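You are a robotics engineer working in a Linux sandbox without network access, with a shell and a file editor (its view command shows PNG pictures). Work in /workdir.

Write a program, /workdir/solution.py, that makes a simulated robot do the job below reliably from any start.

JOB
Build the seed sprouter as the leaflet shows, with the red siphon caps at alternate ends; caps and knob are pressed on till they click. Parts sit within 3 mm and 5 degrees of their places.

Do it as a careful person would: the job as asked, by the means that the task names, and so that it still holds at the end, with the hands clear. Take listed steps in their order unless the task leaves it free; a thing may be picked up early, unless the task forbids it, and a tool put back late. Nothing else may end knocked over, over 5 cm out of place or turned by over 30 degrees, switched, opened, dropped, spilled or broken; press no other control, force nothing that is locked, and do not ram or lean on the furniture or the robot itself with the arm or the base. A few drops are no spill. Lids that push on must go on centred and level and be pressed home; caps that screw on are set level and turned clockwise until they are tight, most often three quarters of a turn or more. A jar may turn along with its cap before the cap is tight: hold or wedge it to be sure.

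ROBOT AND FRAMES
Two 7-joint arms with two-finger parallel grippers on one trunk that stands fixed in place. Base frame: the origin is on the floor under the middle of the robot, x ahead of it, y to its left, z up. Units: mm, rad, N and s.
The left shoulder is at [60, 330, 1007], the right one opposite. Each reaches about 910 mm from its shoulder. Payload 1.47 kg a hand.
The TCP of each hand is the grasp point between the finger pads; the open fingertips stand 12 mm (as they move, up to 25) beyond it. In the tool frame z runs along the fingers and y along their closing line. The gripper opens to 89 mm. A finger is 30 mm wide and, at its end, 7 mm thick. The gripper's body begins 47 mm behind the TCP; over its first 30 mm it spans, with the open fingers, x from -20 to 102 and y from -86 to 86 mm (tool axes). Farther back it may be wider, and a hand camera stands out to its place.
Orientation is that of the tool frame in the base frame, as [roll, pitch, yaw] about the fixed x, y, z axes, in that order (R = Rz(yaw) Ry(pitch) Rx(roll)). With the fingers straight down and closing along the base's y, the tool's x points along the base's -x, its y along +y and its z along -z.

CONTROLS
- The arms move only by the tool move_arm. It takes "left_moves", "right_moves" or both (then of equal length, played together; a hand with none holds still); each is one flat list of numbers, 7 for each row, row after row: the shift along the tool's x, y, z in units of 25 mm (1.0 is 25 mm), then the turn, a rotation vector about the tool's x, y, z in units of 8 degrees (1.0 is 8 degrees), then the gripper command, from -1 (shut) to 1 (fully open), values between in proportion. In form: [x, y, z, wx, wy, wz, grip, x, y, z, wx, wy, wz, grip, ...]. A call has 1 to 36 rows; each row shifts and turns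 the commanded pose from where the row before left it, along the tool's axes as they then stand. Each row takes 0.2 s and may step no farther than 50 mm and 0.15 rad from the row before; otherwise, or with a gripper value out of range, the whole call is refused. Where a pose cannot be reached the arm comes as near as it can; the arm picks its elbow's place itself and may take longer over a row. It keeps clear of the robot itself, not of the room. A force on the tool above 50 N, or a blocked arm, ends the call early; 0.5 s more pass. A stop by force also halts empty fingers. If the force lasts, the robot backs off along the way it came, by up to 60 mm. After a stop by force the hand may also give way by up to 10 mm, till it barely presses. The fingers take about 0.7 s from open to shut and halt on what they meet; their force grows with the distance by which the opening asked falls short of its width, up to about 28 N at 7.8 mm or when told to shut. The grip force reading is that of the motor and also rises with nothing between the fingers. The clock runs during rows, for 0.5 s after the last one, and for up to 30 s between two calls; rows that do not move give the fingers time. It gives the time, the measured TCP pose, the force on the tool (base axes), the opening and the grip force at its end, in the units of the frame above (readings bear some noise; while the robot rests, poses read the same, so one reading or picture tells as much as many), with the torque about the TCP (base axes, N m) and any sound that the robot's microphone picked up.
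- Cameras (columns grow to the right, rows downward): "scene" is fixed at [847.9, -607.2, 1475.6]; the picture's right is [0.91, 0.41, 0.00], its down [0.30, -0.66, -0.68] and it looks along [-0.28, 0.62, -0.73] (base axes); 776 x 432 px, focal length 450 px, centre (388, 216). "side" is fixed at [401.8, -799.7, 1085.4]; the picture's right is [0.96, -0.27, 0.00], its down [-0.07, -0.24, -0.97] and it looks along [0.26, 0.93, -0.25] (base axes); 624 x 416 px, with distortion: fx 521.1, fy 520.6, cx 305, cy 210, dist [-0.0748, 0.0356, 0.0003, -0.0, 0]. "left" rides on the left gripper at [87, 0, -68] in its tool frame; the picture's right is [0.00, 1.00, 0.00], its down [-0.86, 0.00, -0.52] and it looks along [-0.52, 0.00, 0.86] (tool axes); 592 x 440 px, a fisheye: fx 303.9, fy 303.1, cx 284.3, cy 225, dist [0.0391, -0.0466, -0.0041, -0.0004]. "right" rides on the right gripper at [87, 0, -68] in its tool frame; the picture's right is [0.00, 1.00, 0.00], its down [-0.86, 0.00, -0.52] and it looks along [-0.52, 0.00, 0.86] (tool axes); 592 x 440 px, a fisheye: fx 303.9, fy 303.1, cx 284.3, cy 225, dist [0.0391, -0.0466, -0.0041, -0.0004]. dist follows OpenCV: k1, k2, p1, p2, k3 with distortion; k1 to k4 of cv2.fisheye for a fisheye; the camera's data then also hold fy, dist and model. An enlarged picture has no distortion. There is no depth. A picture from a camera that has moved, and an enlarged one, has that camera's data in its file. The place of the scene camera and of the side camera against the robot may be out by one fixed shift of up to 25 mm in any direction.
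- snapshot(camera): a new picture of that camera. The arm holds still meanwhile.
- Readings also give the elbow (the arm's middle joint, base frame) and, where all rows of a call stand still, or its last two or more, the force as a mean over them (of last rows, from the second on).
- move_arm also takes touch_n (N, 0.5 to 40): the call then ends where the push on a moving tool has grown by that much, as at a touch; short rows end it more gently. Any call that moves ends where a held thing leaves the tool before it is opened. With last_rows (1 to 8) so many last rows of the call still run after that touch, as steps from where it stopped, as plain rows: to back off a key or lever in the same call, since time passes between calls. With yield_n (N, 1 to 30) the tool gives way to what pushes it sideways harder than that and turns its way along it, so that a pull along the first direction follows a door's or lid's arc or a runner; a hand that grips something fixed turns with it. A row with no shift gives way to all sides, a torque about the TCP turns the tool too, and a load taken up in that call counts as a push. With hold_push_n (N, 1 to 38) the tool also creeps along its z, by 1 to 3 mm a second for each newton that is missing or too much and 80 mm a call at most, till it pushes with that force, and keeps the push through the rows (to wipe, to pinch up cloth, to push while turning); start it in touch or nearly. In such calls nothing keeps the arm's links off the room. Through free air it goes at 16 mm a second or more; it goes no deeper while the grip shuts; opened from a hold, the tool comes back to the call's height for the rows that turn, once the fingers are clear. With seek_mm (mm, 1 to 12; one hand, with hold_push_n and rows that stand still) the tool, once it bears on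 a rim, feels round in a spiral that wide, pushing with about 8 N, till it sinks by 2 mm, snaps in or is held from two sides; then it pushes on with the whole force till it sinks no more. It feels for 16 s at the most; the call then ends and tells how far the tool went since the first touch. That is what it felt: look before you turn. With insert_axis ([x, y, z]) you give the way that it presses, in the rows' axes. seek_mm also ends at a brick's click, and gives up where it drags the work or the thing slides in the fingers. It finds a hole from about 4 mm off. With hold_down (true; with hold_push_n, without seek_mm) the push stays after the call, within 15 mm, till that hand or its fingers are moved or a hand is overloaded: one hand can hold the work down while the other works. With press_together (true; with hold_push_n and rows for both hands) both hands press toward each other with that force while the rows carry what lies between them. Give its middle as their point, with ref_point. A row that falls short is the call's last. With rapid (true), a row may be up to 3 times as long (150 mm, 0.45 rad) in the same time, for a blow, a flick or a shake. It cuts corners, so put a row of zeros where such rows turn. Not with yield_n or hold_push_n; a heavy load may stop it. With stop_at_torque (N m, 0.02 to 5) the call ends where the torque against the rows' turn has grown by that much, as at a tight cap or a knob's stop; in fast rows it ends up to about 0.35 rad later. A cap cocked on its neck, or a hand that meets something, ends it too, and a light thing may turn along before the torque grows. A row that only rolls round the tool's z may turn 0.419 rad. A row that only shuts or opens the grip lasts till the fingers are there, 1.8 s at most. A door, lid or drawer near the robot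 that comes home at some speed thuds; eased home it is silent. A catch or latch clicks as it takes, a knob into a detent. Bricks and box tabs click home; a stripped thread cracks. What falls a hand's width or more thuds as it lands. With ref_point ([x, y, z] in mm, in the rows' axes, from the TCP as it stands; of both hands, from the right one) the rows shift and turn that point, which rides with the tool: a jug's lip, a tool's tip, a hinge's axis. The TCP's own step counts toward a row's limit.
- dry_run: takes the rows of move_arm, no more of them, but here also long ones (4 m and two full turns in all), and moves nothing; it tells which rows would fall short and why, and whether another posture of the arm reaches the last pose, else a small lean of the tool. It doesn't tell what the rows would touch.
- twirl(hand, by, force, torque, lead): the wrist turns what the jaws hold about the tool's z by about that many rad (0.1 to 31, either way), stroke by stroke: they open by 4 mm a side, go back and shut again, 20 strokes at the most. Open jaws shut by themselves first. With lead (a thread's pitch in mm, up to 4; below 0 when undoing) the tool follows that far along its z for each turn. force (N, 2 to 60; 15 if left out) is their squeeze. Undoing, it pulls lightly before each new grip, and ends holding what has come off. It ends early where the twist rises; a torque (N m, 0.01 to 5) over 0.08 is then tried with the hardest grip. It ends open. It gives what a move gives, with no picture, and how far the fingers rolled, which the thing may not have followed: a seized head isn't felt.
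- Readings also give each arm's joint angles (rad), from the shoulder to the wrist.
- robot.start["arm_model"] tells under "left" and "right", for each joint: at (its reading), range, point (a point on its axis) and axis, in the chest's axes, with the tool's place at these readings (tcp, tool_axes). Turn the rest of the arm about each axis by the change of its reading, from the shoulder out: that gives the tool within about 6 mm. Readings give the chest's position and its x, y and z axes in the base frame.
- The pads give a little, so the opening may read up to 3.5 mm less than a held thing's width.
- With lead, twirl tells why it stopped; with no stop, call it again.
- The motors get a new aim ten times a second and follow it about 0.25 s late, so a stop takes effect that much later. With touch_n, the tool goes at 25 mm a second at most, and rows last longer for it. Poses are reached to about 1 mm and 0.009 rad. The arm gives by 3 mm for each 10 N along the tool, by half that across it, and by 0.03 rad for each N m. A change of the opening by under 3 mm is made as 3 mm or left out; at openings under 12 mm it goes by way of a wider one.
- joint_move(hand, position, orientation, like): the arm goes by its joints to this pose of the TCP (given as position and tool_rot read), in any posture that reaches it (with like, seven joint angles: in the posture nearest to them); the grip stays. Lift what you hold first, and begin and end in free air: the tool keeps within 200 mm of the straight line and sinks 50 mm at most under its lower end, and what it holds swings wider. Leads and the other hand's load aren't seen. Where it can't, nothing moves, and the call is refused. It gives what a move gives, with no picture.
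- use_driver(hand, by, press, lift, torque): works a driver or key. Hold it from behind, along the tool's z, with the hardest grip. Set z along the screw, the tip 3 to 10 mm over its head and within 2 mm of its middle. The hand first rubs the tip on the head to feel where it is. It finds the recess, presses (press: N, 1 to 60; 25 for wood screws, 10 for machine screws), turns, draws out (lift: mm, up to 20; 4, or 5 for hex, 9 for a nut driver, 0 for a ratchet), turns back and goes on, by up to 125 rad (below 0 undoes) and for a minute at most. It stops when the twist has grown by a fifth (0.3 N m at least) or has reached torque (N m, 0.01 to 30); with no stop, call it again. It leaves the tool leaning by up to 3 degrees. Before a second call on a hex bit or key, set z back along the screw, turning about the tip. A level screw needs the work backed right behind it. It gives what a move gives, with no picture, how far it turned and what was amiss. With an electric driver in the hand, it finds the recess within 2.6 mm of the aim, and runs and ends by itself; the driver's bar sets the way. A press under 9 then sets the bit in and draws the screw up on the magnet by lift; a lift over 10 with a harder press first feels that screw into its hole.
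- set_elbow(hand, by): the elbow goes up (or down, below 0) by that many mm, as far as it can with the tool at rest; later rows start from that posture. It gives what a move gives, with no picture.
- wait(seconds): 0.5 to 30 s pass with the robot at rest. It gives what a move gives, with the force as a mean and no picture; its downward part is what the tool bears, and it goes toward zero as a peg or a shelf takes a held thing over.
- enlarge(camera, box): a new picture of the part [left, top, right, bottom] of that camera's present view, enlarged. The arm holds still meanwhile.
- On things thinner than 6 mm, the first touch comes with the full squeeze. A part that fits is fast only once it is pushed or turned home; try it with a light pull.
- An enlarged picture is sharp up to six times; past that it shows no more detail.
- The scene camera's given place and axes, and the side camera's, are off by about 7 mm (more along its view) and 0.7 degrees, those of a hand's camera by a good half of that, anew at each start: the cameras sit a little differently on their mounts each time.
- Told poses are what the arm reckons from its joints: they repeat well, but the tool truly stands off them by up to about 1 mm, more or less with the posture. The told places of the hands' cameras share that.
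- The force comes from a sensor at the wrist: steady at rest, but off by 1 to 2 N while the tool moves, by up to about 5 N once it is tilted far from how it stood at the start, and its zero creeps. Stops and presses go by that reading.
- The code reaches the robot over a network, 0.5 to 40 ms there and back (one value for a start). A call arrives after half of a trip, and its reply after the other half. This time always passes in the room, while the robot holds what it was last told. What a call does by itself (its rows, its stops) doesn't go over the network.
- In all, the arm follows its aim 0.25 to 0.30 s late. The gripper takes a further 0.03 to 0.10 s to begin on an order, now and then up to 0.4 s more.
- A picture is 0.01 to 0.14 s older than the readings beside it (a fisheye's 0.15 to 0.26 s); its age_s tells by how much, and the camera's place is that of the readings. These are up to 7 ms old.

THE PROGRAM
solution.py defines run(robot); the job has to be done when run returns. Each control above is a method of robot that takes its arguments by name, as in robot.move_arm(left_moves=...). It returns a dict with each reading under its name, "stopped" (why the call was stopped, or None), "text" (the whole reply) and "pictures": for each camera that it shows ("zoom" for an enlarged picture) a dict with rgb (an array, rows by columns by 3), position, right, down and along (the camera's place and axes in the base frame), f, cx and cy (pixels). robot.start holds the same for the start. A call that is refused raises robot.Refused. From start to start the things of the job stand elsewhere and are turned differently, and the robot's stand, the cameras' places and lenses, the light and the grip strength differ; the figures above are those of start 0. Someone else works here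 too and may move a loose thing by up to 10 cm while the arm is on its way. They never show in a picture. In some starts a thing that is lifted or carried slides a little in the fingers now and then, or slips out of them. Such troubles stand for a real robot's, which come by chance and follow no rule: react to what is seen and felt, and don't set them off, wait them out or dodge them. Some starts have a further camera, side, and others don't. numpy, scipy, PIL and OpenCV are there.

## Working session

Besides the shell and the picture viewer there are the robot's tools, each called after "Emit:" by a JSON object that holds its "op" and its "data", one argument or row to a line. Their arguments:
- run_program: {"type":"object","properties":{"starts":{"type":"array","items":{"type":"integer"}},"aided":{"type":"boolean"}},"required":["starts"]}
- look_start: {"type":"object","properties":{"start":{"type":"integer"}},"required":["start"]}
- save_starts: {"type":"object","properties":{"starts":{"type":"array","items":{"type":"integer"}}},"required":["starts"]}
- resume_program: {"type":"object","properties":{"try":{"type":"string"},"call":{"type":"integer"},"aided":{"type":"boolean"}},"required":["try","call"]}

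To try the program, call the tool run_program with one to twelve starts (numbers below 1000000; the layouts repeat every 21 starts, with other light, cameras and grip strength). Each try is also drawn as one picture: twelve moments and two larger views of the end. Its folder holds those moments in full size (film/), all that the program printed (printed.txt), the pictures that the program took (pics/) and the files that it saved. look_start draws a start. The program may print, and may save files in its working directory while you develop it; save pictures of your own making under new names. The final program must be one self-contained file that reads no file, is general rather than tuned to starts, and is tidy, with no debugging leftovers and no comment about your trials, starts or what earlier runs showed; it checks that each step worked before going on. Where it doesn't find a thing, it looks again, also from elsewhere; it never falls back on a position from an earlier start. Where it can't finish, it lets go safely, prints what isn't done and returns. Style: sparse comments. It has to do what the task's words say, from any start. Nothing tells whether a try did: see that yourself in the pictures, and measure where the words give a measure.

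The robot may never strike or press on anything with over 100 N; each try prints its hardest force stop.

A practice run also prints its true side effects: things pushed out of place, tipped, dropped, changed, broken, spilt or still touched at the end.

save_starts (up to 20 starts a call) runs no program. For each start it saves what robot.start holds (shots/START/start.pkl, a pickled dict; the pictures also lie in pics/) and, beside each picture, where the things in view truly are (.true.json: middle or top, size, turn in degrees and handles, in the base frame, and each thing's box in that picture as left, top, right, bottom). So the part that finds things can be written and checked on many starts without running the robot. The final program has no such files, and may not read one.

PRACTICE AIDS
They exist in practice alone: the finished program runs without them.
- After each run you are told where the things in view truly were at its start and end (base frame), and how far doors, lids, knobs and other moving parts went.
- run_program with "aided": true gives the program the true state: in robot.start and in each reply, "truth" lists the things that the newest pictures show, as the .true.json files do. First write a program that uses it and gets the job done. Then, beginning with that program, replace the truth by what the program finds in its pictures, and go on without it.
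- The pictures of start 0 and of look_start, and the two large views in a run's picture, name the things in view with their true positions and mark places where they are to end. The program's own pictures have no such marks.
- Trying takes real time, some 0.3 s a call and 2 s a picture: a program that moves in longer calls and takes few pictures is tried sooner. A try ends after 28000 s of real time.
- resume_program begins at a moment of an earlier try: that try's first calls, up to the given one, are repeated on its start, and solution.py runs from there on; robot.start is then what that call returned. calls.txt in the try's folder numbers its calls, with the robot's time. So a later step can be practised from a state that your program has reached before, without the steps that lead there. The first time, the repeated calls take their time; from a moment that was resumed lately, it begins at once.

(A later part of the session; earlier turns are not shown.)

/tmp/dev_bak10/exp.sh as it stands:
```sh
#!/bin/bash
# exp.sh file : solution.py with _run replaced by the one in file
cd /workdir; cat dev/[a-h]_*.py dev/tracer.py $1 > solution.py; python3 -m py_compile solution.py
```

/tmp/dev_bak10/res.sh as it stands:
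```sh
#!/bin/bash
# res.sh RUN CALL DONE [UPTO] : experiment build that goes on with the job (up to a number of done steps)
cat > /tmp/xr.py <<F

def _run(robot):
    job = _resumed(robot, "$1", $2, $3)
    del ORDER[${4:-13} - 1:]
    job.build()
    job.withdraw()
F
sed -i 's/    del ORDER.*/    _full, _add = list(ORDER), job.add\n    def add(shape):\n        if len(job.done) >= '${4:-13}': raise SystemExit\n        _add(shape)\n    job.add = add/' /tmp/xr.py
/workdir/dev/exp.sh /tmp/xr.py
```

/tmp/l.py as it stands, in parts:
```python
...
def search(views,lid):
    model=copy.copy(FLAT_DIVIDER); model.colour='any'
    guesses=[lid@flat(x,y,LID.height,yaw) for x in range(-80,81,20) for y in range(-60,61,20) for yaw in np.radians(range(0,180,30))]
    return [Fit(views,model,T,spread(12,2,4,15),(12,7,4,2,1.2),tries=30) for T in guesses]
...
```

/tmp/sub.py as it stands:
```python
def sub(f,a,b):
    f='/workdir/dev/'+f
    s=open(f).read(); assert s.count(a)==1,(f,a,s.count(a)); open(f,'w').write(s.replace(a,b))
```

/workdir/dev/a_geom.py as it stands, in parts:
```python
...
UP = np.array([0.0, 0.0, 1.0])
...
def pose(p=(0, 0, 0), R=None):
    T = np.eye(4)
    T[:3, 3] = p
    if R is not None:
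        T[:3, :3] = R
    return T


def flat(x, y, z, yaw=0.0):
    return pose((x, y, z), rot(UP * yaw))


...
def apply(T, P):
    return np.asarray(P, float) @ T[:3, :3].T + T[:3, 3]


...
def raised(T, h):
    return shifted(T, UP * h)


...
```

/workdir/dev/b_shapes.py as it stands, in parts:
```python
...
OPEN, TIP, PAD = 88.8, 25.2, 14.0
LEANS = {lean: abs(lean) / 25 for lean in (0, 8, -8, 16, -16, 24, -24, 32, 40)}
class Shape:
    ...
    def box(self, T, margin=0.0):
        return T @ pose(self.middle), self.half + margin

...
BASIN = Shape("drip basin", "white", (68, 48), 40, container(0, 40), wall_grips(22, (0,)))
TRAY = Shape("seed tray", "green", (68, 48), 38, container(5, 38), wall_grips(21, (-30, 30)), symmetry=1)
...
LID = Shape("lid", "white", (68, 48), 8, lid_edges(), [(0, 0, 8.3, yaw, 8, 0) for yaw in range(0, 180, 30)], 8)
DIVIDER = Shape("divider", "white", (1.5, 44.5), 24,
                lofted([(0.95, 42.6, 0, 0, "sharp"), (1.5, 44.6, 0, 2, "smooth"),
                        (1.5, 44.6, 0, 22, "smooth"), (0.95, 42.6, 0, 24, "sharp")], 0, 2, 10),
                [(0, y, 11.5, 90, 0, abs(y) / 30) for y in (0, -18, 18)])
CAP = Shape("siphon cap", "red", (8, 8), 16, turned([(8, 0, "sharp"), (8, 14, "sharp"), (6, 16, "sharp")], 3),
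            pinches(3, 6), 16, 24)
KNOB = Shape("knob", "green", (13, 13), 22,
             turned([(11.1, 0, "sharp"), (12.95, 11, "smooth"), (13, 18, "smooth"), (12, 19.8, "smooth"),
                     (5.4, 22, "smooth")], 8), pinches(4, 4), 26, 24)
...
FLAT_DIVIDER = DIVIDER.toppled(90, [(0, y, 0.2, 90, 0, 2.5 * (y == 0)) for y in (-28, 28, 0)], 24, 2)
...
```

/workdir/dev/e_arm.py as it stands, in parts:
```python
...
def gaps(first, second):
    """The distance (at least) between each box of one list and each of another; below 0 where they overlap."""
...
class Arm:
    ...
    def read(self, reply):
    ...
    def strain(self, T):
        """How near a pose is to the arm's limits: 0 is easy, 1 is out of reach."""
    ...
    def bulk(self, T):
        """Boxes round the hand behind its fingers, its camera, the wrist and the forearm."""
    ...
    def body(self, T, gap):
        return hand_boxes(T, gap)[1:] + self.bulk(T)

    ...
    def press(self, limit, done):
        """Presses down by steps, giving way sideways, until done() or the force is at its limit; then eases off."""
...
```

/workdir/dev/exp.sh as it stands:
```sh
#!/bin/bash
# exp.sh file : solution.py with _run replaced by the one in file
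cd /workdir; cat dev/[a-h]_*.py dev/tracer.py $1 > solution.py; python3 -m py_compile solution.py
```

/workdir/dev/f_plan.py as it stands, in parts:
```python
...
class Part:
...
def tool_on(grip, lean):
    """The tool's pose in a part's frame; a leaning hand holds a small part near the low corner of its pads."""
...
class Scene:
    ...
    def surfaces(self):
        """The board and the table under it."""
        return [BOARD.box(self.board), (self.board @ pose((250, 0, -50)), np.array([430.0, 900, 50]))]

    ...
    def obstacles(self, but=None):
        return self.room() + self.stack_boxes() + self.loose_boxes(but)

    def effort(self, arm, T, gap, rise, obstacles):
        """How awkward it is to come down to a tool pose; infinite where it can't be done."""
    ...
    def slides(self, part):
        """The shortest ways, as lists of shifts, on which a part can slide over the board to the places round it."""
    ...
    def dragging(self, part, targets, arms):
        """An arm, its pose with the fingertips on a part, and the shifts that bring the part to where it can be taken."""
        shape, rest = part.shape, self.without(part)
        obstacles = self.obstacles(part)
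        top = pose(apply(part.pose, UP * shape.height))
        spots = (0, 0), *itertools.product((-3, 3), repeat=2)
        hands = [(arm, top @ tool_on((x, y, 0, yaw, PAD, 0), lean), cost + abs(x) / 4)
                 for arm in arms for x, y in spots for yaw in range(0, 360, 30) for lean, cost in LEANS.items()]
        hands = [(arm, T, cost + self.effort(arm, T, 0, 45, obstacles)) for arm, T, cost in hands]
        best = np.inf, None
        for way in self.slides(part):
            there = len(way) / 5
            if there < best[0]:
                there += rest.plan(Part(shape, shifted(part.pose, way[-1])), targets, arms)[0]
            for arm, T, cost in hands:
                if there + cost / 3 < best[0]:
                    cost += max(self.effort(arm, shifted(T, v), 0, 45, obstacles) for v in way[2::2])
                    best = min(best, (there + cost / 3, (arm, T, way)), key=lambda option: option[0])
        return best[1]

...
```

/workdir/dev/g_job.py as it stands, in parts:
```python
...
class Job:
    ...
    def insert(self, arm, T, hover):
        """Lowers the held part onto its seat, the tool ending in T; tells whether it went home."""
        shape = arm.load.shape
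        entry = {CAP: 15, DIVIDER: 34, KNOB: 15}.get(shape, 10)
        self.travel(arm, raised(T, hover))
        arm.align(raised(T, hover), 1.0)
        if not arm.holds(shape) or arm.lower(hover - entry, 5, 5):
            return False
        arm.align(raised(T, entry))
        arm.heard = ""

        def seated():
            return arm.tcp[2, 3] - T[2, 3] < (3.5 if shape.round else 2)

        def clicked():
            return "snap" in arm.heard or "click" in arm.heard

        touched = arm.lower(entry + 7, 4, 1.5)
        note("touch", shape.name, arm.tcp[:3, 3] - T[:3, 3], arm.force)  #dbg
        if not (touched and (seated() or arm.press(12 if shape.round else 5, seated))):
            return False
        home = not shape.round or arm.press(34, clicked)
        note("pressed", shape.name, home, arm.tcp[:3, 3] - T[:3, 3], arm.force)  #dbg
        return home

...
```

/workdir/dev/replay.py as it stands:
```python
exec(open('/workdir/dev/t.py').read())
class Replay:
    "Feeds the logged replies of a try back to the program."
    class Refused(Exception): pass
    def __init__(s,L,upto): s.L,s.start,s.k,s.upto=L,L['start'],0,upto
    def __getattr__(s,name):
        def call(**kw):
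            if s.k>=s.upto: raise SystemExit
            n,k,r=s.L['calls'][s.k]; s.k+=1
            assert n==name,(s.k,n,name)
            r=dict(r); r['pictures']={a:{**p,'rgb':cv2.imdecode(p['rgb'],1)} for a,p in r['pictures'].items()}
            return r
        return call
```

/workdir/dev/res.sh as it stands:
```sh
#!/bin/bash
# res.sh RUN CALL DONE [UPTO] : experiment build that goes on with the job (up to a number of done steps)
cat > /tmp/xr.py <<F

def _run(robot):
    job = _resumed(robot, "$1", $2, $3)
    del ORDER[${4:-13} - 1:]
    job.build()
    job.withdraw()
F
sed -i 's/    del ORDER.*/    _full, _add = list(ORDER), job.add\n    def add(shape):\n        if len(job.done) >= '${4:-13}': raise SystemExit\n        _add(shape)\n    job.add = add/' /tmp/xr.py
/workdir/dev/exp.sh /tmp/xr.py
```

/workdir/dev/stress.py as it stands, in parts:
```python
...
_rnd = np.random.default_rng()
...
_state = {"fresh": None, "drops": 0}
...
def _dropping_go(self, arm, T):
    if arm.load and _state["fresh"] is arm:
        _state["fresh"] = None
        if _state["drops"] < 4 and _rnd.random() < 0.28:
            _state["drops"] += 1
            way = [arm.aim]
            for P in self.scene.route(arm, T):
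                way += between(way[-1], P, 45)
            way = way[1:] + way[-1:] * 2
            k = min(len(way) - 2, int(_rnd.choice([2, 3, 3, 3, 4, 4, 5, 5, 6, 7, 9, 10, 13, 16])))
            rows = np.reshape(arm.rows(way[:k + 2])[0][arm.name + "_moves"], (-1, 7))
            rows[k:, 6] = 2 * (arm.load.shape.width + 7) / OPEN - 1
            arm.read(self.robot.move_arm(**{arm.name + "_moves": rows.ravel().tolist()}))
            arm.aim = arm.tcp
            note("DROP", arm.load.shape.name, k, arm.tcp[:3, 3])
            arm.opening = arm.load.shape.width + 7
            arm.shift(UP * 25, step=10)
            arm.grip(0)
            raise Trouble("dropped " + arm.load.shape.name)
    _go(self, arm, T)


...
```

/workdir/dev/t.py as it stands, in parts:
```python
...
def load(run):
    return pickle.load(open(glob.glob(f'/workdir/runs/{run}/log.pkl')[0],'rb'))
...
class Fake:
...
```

```bash
cd /workdir; cat > /tmp/a.py <<'E'
exec(open('/workdir/dev/t.py').read())
import time
L=load('056_start211')
r=Fake(L); arms=[Arm(r,h) for h in('right','left')]
sc=Scene(); sc.board=flat(673.8,70,740,0)
sc.top=flat(589.5,49.9,856.3,np.pi/2); sc.stack=[BASIN,TRAY,TRAY,TRAY]
sc.holders=[(flat(734,y,760,np.pi/2),np.array([6.,38,4])) for y in (-200,-245,-290)]
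part=Part(FLAT_DIVIDER,L['fits'][69]['pose']); sc.loose=[part,Part(LID,flat(621,235,756)),Part(CAP,flat(557,-204,756)),Part(KNOB,flat(635,-254,756))]
ob=sc.obstacles(part)
print(gaps([part.shape.box(part.pose)], ob).round(1), len(sc.slides(part)))
top = pose(apply(part.pose, UP * part.shape.height))
res=[]
for a in arms:
  for x,y in ((0,0),(3,-3),(0,-8),(30,0),(30,-8),(40,-8)):
    for yaw in range(0,360,30):
      for lean in LEANS:
        T=top @ tool_on((x, y, 0, yaw, PAD, 0), lean)
        g=gaps(a.body(T,0),ob).min(); s=max(a.strain(T),a.strain(raised(T,45)))
        if g>-3: res.append((round(sc.effort(a,T,0,45,ob),2),a.name,x,y,yaw,lean,round(g,1),round(s,2),round(gaps(a.bulk(T), sc.surfaces() + sc.holders).min())))
for q in sorted(res)[:14]: print(*q)
print(len(res)); t=time.time(); print(sc.dragging(part,[],arms),time.time()-t)
E
python3 /tmp/a.py
```

```text
[[177.8 523.7 725.5   9.2  97.8 141.9  97.8  97.9 212.5 139.7 187.8]] 148
0.17 right 40 -8 120 -24 9.7 0.27 25
0.27 right 40 -8 90 -24 10.1 0.42 25
0.78 right 30 -8 120 -24 4.7 0.08 25
1.19 right 30 -8 90 -24 3.6 0.43 25
1.21 right 0 -8 90 -24 3.6 0.45 25
1.56 right 40 -8 120 -16 1.6 0.13 35
1.6 right 30 0 90 -24 2.1 0.44 25
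inf left 0 -8 90 -24 3.6 1.0 25
inf left 0 -8 120 -24 -1.9 1.0 25
inf left 3 -3 90 -24 -1.4 1.0 25
inf left 30 -8 0 24 0.8 1.0 80
inf left 30 -8 0 32 2.8 1.0 69
inf left 30 -8 0 40 2.8 1.0 56
inf left 30 -8 90 -24 3.6 1.0 25
46
None 2.6789910793304443
```

```bash
cd /workdir; python3 - <<'E'
exec(open('/tmp/sub.py').read())
sub('f_plan.py','''        top = pose(apply(part.pose, UP * shape.height))
        spots = (0, 0), *itertools.product((-3, 3), repeat=2)
        hands = [(arm, top @ tool_on((x, y, 0, yaw, PAD, 0), lean), cost + abs(x) / 4)
                 for arm in arms for x, y in spots for yaw in range(0, 360, 30) for lean, cost in LEANS.items()]
        hands = [(arm, T, cost + self.effort(arm, T, 0, 45, obstacles)) for arm, T, cost in hands]
''','''        spots = np.array([(0, 0), *itertools.product((-1, 1), repeat=2)]) * (3 if shape.round else 0.7 * shape.half[:2])
        hands = [(arm, tool_on((*apply(part.pose, (x, y, shape.height)), yaw, PAD, 0), lean), cost + 1.5 * (x != 0))
                 for arm in arms for x, y in spots for yaw in range(0, 360, 30) for lean, cost in LEANS.items()]
        hands = [(arm, T, cost + self.effort(arm, T, 0, 45, obstacles)) for arm, T, cost in hands]
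        hands.sort(key=lambda hand: hand[2])
''')
E
python3 /tmp/a.py | tail -12 | cut -c1-200; dev/res.sh 056_start211 395 8 9; grep -v ' move ' runs/056_start210/notes.txt | grep -v 'sides\|unwind\|fallen' | awk '$1>55 && $1<175' | sed 's/(knob[^)]*) //; s/(siphon[^)]*)//g; s/(water[^)]*)//g; s/(divider[^)]*)//g' | cut -c1-260
```

```text
inf left 0 -8 90 -24 3.6 1.0 25
inf left 0 -8 120 -24 -1.9 1.0 25
inf left 3 -3 90 -24 -1.4 1.0 25
inf left 30 -8 0 24 0.8 1.0 80
inf left 30 -8 0 32 2.8 1.0 69
inf left 30 -8 0 40 2.8 1.0 56
inf left 30 -8 90 -24 3.6 1.0 25
46
(<__main__.Arm object at 0x7f8ef4b70440>, array([[  0.46,  -0.87,  -0.2 , 648.38],
       [ -0.79,  -0.5 ,   0.35, -44.67],
       [ -0.41,   0.  ,  -0.91, 787.26],
       [  0.  ,   0.  ,   0.  ,   1.  ]]), [array([0., 0., 0.]), array([ -0., -10.,   0.]), array([ -0., -20.,   0.]), array([ -0., -30.,   0.]), array([ -0., -40.,   0.]), array([ -0., -50.,   0.]), 
66 survey [668.9 16.3 737.3] ((seed tray [735.0 184.0 755.0] 0.62) (lid [740.0 -176.0 756.0] 0.62) (drip basin [682.0 23.0 756.0] 0.61)  (seed tray [763.0 368.0 755.0] 0.56)  (seed tray [604.0 183.0 755.0] 0.53)    )
69 refit drip basin 0 0.69 157 [682.3 22.6 755.2] [-0.2 -0.8 -0.3 -0.6 -0.4 0.1] <4>
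69 take drip basin left 0.07 [638.8 39.3 802.4]
72 refit drip basin 0 0.64 133 [682.1 22.8 755.1] [0.1 0.2 -0.1 0.0 -0.2 -0.0] <5>
75 gripped 2.80 [0.0 -0.2 0.2] [0.1 -0.3 -0.7 0.3 0.1 0.0]
77 DROP drip basin 4 [534.0 5.4 817.0]
79 TROUBLE dropped drip basin
105 survey [668.9 16.3 737.3] ((lid [739.0 -176.0 756.0] 0.62) (seed tray [735.0 184.0 754.0] 0.60) (drip basin [582.0 6.0 756.0] 0.59)  (seed tray [605.0 184.0 756.0] 0.56) (seed tray [763.0 368.0 755.0] 0.55)     )
108 refit drip basin 0 0.70 162 [582.0 5.6 755.3] [-0.4 -0.3 -0.9 0.1 -0.3 0.0] <6>
108 take drip basin left 0.19 [582.6 72.0 802.6]
111 refit drip basin 0 0.60 158 [581.7 5.1 755.2] [-0.4 0.3 -0.1 0.1 0.3 0.1] <7>
114 gripped 2.80 [0.3 0.5 0.7] [0.8 -0.1 -0.3 -0.0 -0.1 0.0]
117 load drip basin 0.63 151.12 128 2.80 [-0.2 -0.1 -0.1 0.0 -0.7 0.0] <8>
117 load drip basin 0.62 153.25 128 2.80 [-0.1 -0.2 -0.4 0.1 -0.8 0.0] <9>
119 put [574.6 6.1 756.0] [0.2 -0.1 0.4]
123 refit drip basin 0 0.69 162 [575.1 7.0 755.4] [0.9 -0.5 -0.6 0.1 -0.2 0.0] <10>
125 refit seed tray 0 0.69 160 [604.6 183.9 755.2] [0.4 0.0 -0.5 0.1 -0.9 -0.2] <11>
125 post -0.39
127 stack drip basin 0.64 164 [574.8 6.4 755.4] [-0.6 0.3 0.0 0.2 -0.1 0.0] <12>
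127 take seed tray left 0.18 [604.8 250.3 801.6]
130 refit seed tray 0 0.60 156 [604.9 183.5 755.2] [0.4 0.3 -0.0 0.3 -0.2 0.2] <13>
134 gripped 2.80 [0.1 0.0 0.5] [0.0 0.6 -0.0 0.3 0.1 -0.2]
137 load seed tray 0.63 151.08 124 2.80 [0.2 -0.1 0.0 0.2 -0.1 0.1] <14>
137 load seed tray 0.63 150.85 123 2.80 [0.2 -0.1 0.2 0.2 -0.1 0.1] <15>
141 touch seed tray [0.3 -0.1 0.0] [0.2 -0.1 1.0]
141 pressed seed tray True [0.3 -0.1 0.0] [0.2 -0.1 1.0]
141 plumb [-0.0 -0.0]
145 check seed tray 0.73 154 [0.1 0.0 -0.3 -0.1 0.0 0.1] <16>
149 refit divider 0 0.70 61 [728.9 -254.2 755.0] [-0.6 -0.4 -0.4 -0.4 0.5 0.2] <17>
149 take divider right 0.13 [728.9 -254.1 791.7]
152 refit divider 0 0.76 56 [728.7 -254.2 754.9] [-0.0 0.1 -0.1 -0.2 -0.2 -0.0] <18>
155 gripped 2.80 [-0.6 0.5 0.8] [0.3 0.1 -0.1 0.1 -0.0 0.0]
157 DROP divider 13 [575.0 5.8 882.2]
159 TROUBLE dropped divider
```

```bash
cd /workdir; grep -v 'sides\|unwind' runs/056_start210/notes.txt | awk '$1>156 && $1<232' | grep -v ' move .* {}$' | sed 's/(knob[^)]*) //; s/(siphon[^)]*)//g; s/(water[^)]*)//g; s/(lid[^)]*)//g' | cut -c1-250 | head -30; python3 - <<'E'
exec(open('/workdir/dev/t.py').read())
L=load('056_start210'); last={}
for k,c in enumerate(L['calls'][140:260],140):
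    for t in c[2].get('truth',[]):
        if t['name'] in('drip basin','seed tray','divider') and t['centre'][0]<700:
            key=t['name']; v=(t['centre'],t['yaw'],t['tilt'])
            if last.get(key)!=v: print(k,key,*v)
            last[key]=v
E
```

```text
157 DROP divider 13 [575.0 5.8 882.2]
159 TROUBLE dropped divider
175 find_stack 0.51 [575.4 7.1 790.1]
175 fallen ((0.40 [578.6 7.2 797.7]))
184 find_stack 0.54 [575.4 7.1 790.4]
184 fallen ((0.39 [578.4 6.8 797.9]))
184 survey [668.9 16.3 739.4] ( (seed tray [735.0 184.0 755.0] 0.59)  (seed tray [763.0 368.0 755.0] 0.55)   (divider [729.0 -299.0 756.0] 0.42) (divider [578.0 7.0 798.0] 0.39) (divider [729.0 -345.0 755.0] 0.38))
186 on lid 0.38
189 refit divider 0 0.50 47 [582.2 5.7 797.4] [-1.2 -3.8 -0.5 -0.2 0.1 -0.2] <19>
189 take divider right 15.64 [575.5 5.5 837.0]
192 refit divider 0 0.63 57 [582.5 5.9 799.4] [0.3 -0.3 2.0 0.0 0.2 -0.0] <20>
194 move right [575.9 6.1 839.5] [-0.1 1.1 -0.1 -0.1 -0.3 -0.3] [0.1 0.3 0.4] 15.20  {touch_n: 6}
195 gripped 3.10 [0.2 0.6 0.9] [0.2 0.7 -0.7 -0.1 -0.1 -0.3]
198 stack seed tray 0.70 146 [575.0 5.7 790.0] [1.4 -0.4 -0.4 -0.1 0.1 -0.1] <21>
199 load divider 0.25 22.45 47 2.80 [0.1 0.1 0.0 0.1 0.1 -0.1] <22>
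199 load divider 0.49 40.73 44 2.80 [-4.8 0.1 -1.3 1.0 -5.8 0.1] <23>
199 SLID
201 move right [571.3 6.1 871.6] [-0.5 0.3 -0.0 -0.3 -0.0 -0.2] [0.5 0.4 0.4] 2.80  {touch_n: 5}
204 move right [571.1 6.8 830.6] [-0.0 0.8 0.0 -0.0 0.2 -0.1] [0.2 0.2 0.6] 2.80 stopped in row 16 (right hand): the force on the tool changed by as mu {touch_n: 4}
204 touch divider [-0.2 -0.1 15.1] [0.2 0.2 0.6]
218 RETRY
221 stack seed tray 0.28 143 [570.3 7.6 789.3] [-1.9 -4.8 -0.7 0.2 0.1 -0.1] <24>
221 TROUBLE the stack is not where it was seen
224 move right [601.6 -180.7 769.5] [4.1 -0.1 -6.0 0.2 0.4 0.1] [0.5 0.9 2.3] 3.10 stopped in row 2 (right hand): the force on the tool changed by as muc {touch_n: 3.00}
140 drip basin [576.0, 7.0, 776.0] 90.0 0
140 seed tray [576.0, 7.0, 810.0] -90.0 0
156 divider [576.0, 7.0, 809.0] -90.0 0
194 divider [576.0, 6.0, 809.0] -89.0 1
194 seed tray [576.0, 6.0, 810.0] -90.0 0
195 drip basin [575.0, 7.0, 776.0] 90.0 0
195 divider [576.0, 6.0, 834.0] -89.0 1
196 divider [569.0, 7.0, 855.0] -89.0 1
199 divider [575.0, 6.0, 855.0] -90.0 6
200 divider [574.0, 6.0, 841.0] -90.0 6
201 divider [575.0, 6.0, 841.0] -90.0 6
202 divider [574.0, 7.0, 841.0] -90.0 6
203 divider [575.0, 7.0, 822.0] -90.0 6
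203 seed tray [575.0, 6.0, 810.0] -90.0 0
207 divider [575.0, 7.0, 821.0] -90.0 6
209 divider [575.0, 7.0, 820.0] -90.0 6
210 divider [575.0, 7.0, 819.0] -90.0 6
211 divider [575.0, 7.0, 818.0] -90.0 6
212 divider [575.0, 7.0, 817.0] -90.0 6
213 divider [575.0, 7.0, 816.0] -90.0 6
214 divider [575.0, 7.0, 815.0] -90.0 6
215 divider [575.0, 7.0, 814.0] -90.0 6
216 divider [575.0, 7.0, 813.0] -90.0 6
217 divider [575.0, 6.0, 813.0] -90.0 6
218 drip basin [575.0, 6.0, 776.0] 90.0 0
218 divider [575.0, 6.0, 856.0] -90.0 6
218 seed tray [575.0, 6.0, 852.0] -90.0 1
219 divider [575.0, 6.0, 896.0] -90.0 6
219 seed tray [575.0, 5.0, 892.0] -90.0 1
221 divider [576.0, 6.0, 936.0] -90.0 6
221 seed tray [576.0, 6.0, 933.0] -90.0 1
222 divider [607.0, -184.0, 796.0] -136.0 7
222 seed tray [600.0, -140.0, 801.0] -86.0 26
223 divider [606.0, -184.0, 797.0] -136.0 8
223 seed tray [600.0, -140.0, 800.0] -87.0 25
224 divider [601.0, -176.0, 778.0] 33.0 97
224 seed tray [600.0, -135.0, 785.0] -87.0 9
```

```bash
cd /workdir; python3 - <<'E'
import glob,re,numpy as np
rows=[];loads=[]
for d in sorted(glob.glob('/workdir/runs/0[2-5][0-9]_*/notes.txt')):
    if int(d.split('/')[-2][:3])<27: continue
    N=[l for l in open(d).read().split('\n') if ' move ' not in l]
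    for i,l in enumerate(N):
        if ' touch divider' in l:
            z=float(re.search(r'\[(.*?)\]',l).group(1).split()[2]); ok='pressed' in N[i+1]
            j=max(k for k in range(i) if ' load divider' in N[k]); slid='SLID' in N[j+1]
            o=np.array(re.search(r'\[(.*?)\]',N[j if slid else j-1]).group(1).split(),float)
            rows.append((z,ok,d.split('/')[-2],l.split()[0],o,N[j if slid else j-1].split()[3]))
print(len(rows), 'touch above 2:',sum(r[0]>2 for r in rows))
for r in rows:
    if r[0]>3.5 or not r[1] or abs(r[4][4])>3.5: print(*r)
E
```

```text
291 touch above 2: 2
-1.5 False 029_start150 84 [ 0.1 -0.   0.1  0.3  0.1  0. ] 0.53
2.8 False 032_start166 149 [-0.2  0.1 -0.1  0.4 -0.3  0.1] 0.57
-2.0 False 041_start177 180 [-0.6 -0.1 -0.2  0.1 -0.2 -0.1] 0.49
-3.7 False 049_start181 356 [ 1.5  0.1  0.1 -0.1 -0.1  0.2] 0.60
15.1 False 056_start210 204 [-4.8  0.1 -1.3  1.  -5.8  0.1] 0.49
```

Emit:
{"op": "resume_program", "data": {
  "try": "056_start211",
  "call": 395,
  "aided": true
}}

```text
start 211: the program ran to its end; ended at 1019 s after 129 calls; force stops 0; side effects: none; picture: runs/057_start211/film.png
truly, at the start (base frame, mm): drip basin middle [729.0, 70.0, 776.0], turned -90.0 degrees; seed tray middle [740.0, 238.0, 775.0], turned -90.0 degrees; divider middle [734.0, -200.0, 768.0], turned -90.0 degrees; seed tray middle [582.0, 208.0, 775.0], turned -172.0 degrees; divider middle [734.0, -245.0, 768.0], turned -90.0 degrees; seed tray middle [778.0, 415.0, 775.0], turned -79.0 degrees; divider middle [734.0, -290.0, 768.0], turned -90.0 degrees; water tank middle [583.0, 379.0, 775.0], turned -169.0 degrees; sprouter lid middle [717.0, -83.0, 765.0], turned -165.0 degrees; siphon cap middle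 [576.0, -72.0, 764.0], turned 83.0 degrees; siphon cap middle [579.0, -128.0, 764.0], turned 98.0 degrees; siphon cap middle [557.0, -204.0, 764.0], turned -93.0 degrees; lid knob middle [635.0, -255.0, 767.0], turned 87.0 degrees; sprouter board middle [674.0, 70.0, 752.0], turned -90.0 degrees
truly, at the end (base frame, mm): drip basin middle [590.0, 49.0, 776.0], turned -90.0 degrees; seed tray middle [590.0, 49.0, 843.0], turned -90.0 degrees; divider middle [591.0, 50.0, 809.0], turned -90.0 degrees; seed tray middle [590.0, 49.0, 810.0], turned 90.0 degrees; divider middle [591.0, 49.0, 842.0], turned -90.0 degrees; seed tray middle [590.0, 49.0, 876.0], turned 90.0 degrees; divider middle [590.0, 49.0, 875.0], turned -90.0 degrees; water tank middle [583.0, 379.0, 775.0], turned -169.0 degrees; sprouter lid middle [676.0, 237.0, 765.0], turned -180.0 degrees; siphon cap middle [590.0, 93.0, 805.0], turned 68.0 degrees; siphon cap middle [590.0, 5.0, 838.0], turned 158.0 degrees; siphon cap middle [557.0, -204.0, 764.0], turned -93.0 degrees; lid knob middle [635.0, -255.0, 767.0], turned 87.0 degrees; sprouter board middle [674.0, 70.0, 752.0], turned -90.0 degrees; sprouter leaflet middle [939.0, 70.0, 873.0], turned -90.0 degrees
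truly, parts that move: door lever turns from 0 (shut) to 40 (open) degrees: -0 at the start, -0 to -0 on the way, -0 at the end
trouble: the divider is not where it was seen
enough
calls 129 pictures 39 cpu 35
```

```bash
cd /workdir; grep -v ' move ' runs/057_start211/notes.txt | awk '$1>20' | grep -v 'survey\|sides\|unwind\|find_stack\|load\|SLID' | cut -c1-150 | head -30
```

```text
27 fallen ()
30 on lid 0.48
32 refit divider 1 0.83 28 [617.9 -40.9 754.9] [0.1 -0.1 -2.5 2.0 -3.2 1.0] <0>
34 refit lid 0 0.79 94 [716.4 -83.2 756.7] [0.4 -0.1 -1.1 -0.9 0.0 0.0] <1>
37 refit lid 0 0.72 94 [716.5 -83.2 755.9] [0.1 0.0 -0.8 0.1 0.0 0.1] <2>
37 take lid left 15.84 [717.2 -83.6 792.3]
40 refit lid 0 0.67 83 [717.7 -82.9 757.8] [1.2 -0.0 1.9 0.1 -0.2 0.0] <3>
42 felt -1.03 756.73 [-0.5 -0.1 1.1]
44 gripped 7.90 [0.2 0.0 0.4] [-0.2 -0.1 0.3 0.3 -0.2 0.1]
48 put [679.4 239.4 756.9] [0.0 -0.2 0.9]
53 refit divider 1 0.83 30 [617.8 -40.8 755.1] [0.2 0.1 0.2 -0.0 0.0 0.0] <6>
53 drag right [648.3 -44.5 786.8] [-0.2 0.4 -0.9] ([0.0 0.0 0.0] [0.0 -10.0 0.0] [0.1 -20.0 0.0] [0.1 -30.0 0.0] [0.2 -40.0 0.0] [0.2 -50.0 0.0] [0.2 
62 refit divider 1 0.00 34 [618.0 -100.8 754.5] [-0.0 0.0 -0.6 0.0 0.0 0.0] <7>
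62 TROUBLE the divider is not where it was seen
80 fallen ()
82 on lid 0.28
85 refit divider 1 0.83 30 [617.7 -49.1 754.8] [0.0 -0.3 -3.2 0.6 -1.3 0.1] <8>
85 drag right [617.7 -46.6 786.5] [0.0 0.4 -0.9] ([0.0 0.0 0.0] [0.7 -10.0 0.0] [1.4 -20.0 0.0] [2.1 -29.9 0.0] [2.8 -39.9 0.0] [3.5 -49.9 0.0] [4.2 -
92 refit divider 1 0.73 39 [622.8 -102.5 756.8] [6.4 -1.4 2.0 -1.8 -0.4 0.3] <9>
92 take divider right 6.18 [597.6 -104.6 783.1]
95 refit divider 1 0.71 39 [623.5 -102.9 756.7] [-0.5 -0.6 -0.1 1.5 0.3 0.0] <10>
100 gripped 24.00 [0.9 -2.1 5.4] [1.8 -0.3 0.7 0.1 0.1 -0.1]
107 offered 0.65 44 [-0.2 0.2 -1.6 -0.2 0.4 0.7] <13>
118 stack seed tray 0.74 145 [589.3 49.3 856.8] [-0.2 0.2 -0.2 0.1 0.0 0.0] <16>
125 touch divider [0.7 -0.1 -1.4] [0.5 -0.3 0.7]
125 pressed divider True [0.7 -0.1 -1.4] [0.5 -0.3 0.7]
129 check divider 0.55 48 [-0.1 -2.1 -0.9 -0.0 -0.0 0.1] <19>
```

```bash
cd /workdir; python3 - <<'E'
exec(open('/tmp/sub.py').read())
sub('stress.py','if _state["drops"] < 4 and _rnd.random() < 0.28:','if _state["drops"] < 7 and _rnd.random() < {DIVIDER: 0.62, CAP: 0.25, BASIN: 0.1}.get(arm.load.shape.kind, 0.3):')
sub('stress.py','[2, 3, 3, 3, 4, 4, 5, 5, 6, 7, 9, 10, 13, 16]','[1, 2, 3, 3, 4, 4, 5, 5, 6, 6, 7]')
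sub('g_job.py','''        if not (touched and (seated() or arm.press(12 if shape.round else 5, seated))):
''','''        # A divider that sticks high in its slots would only be wedged by pressing.
        if not (touched and (seated() or shape is not DIVIDER and arm.press(12 if shape.round else 5, seated))):
''')
E
cp -r dev /tmp/dev_bak11; dev/exp.sh dev/stress.py
```

```text
(no output)
```

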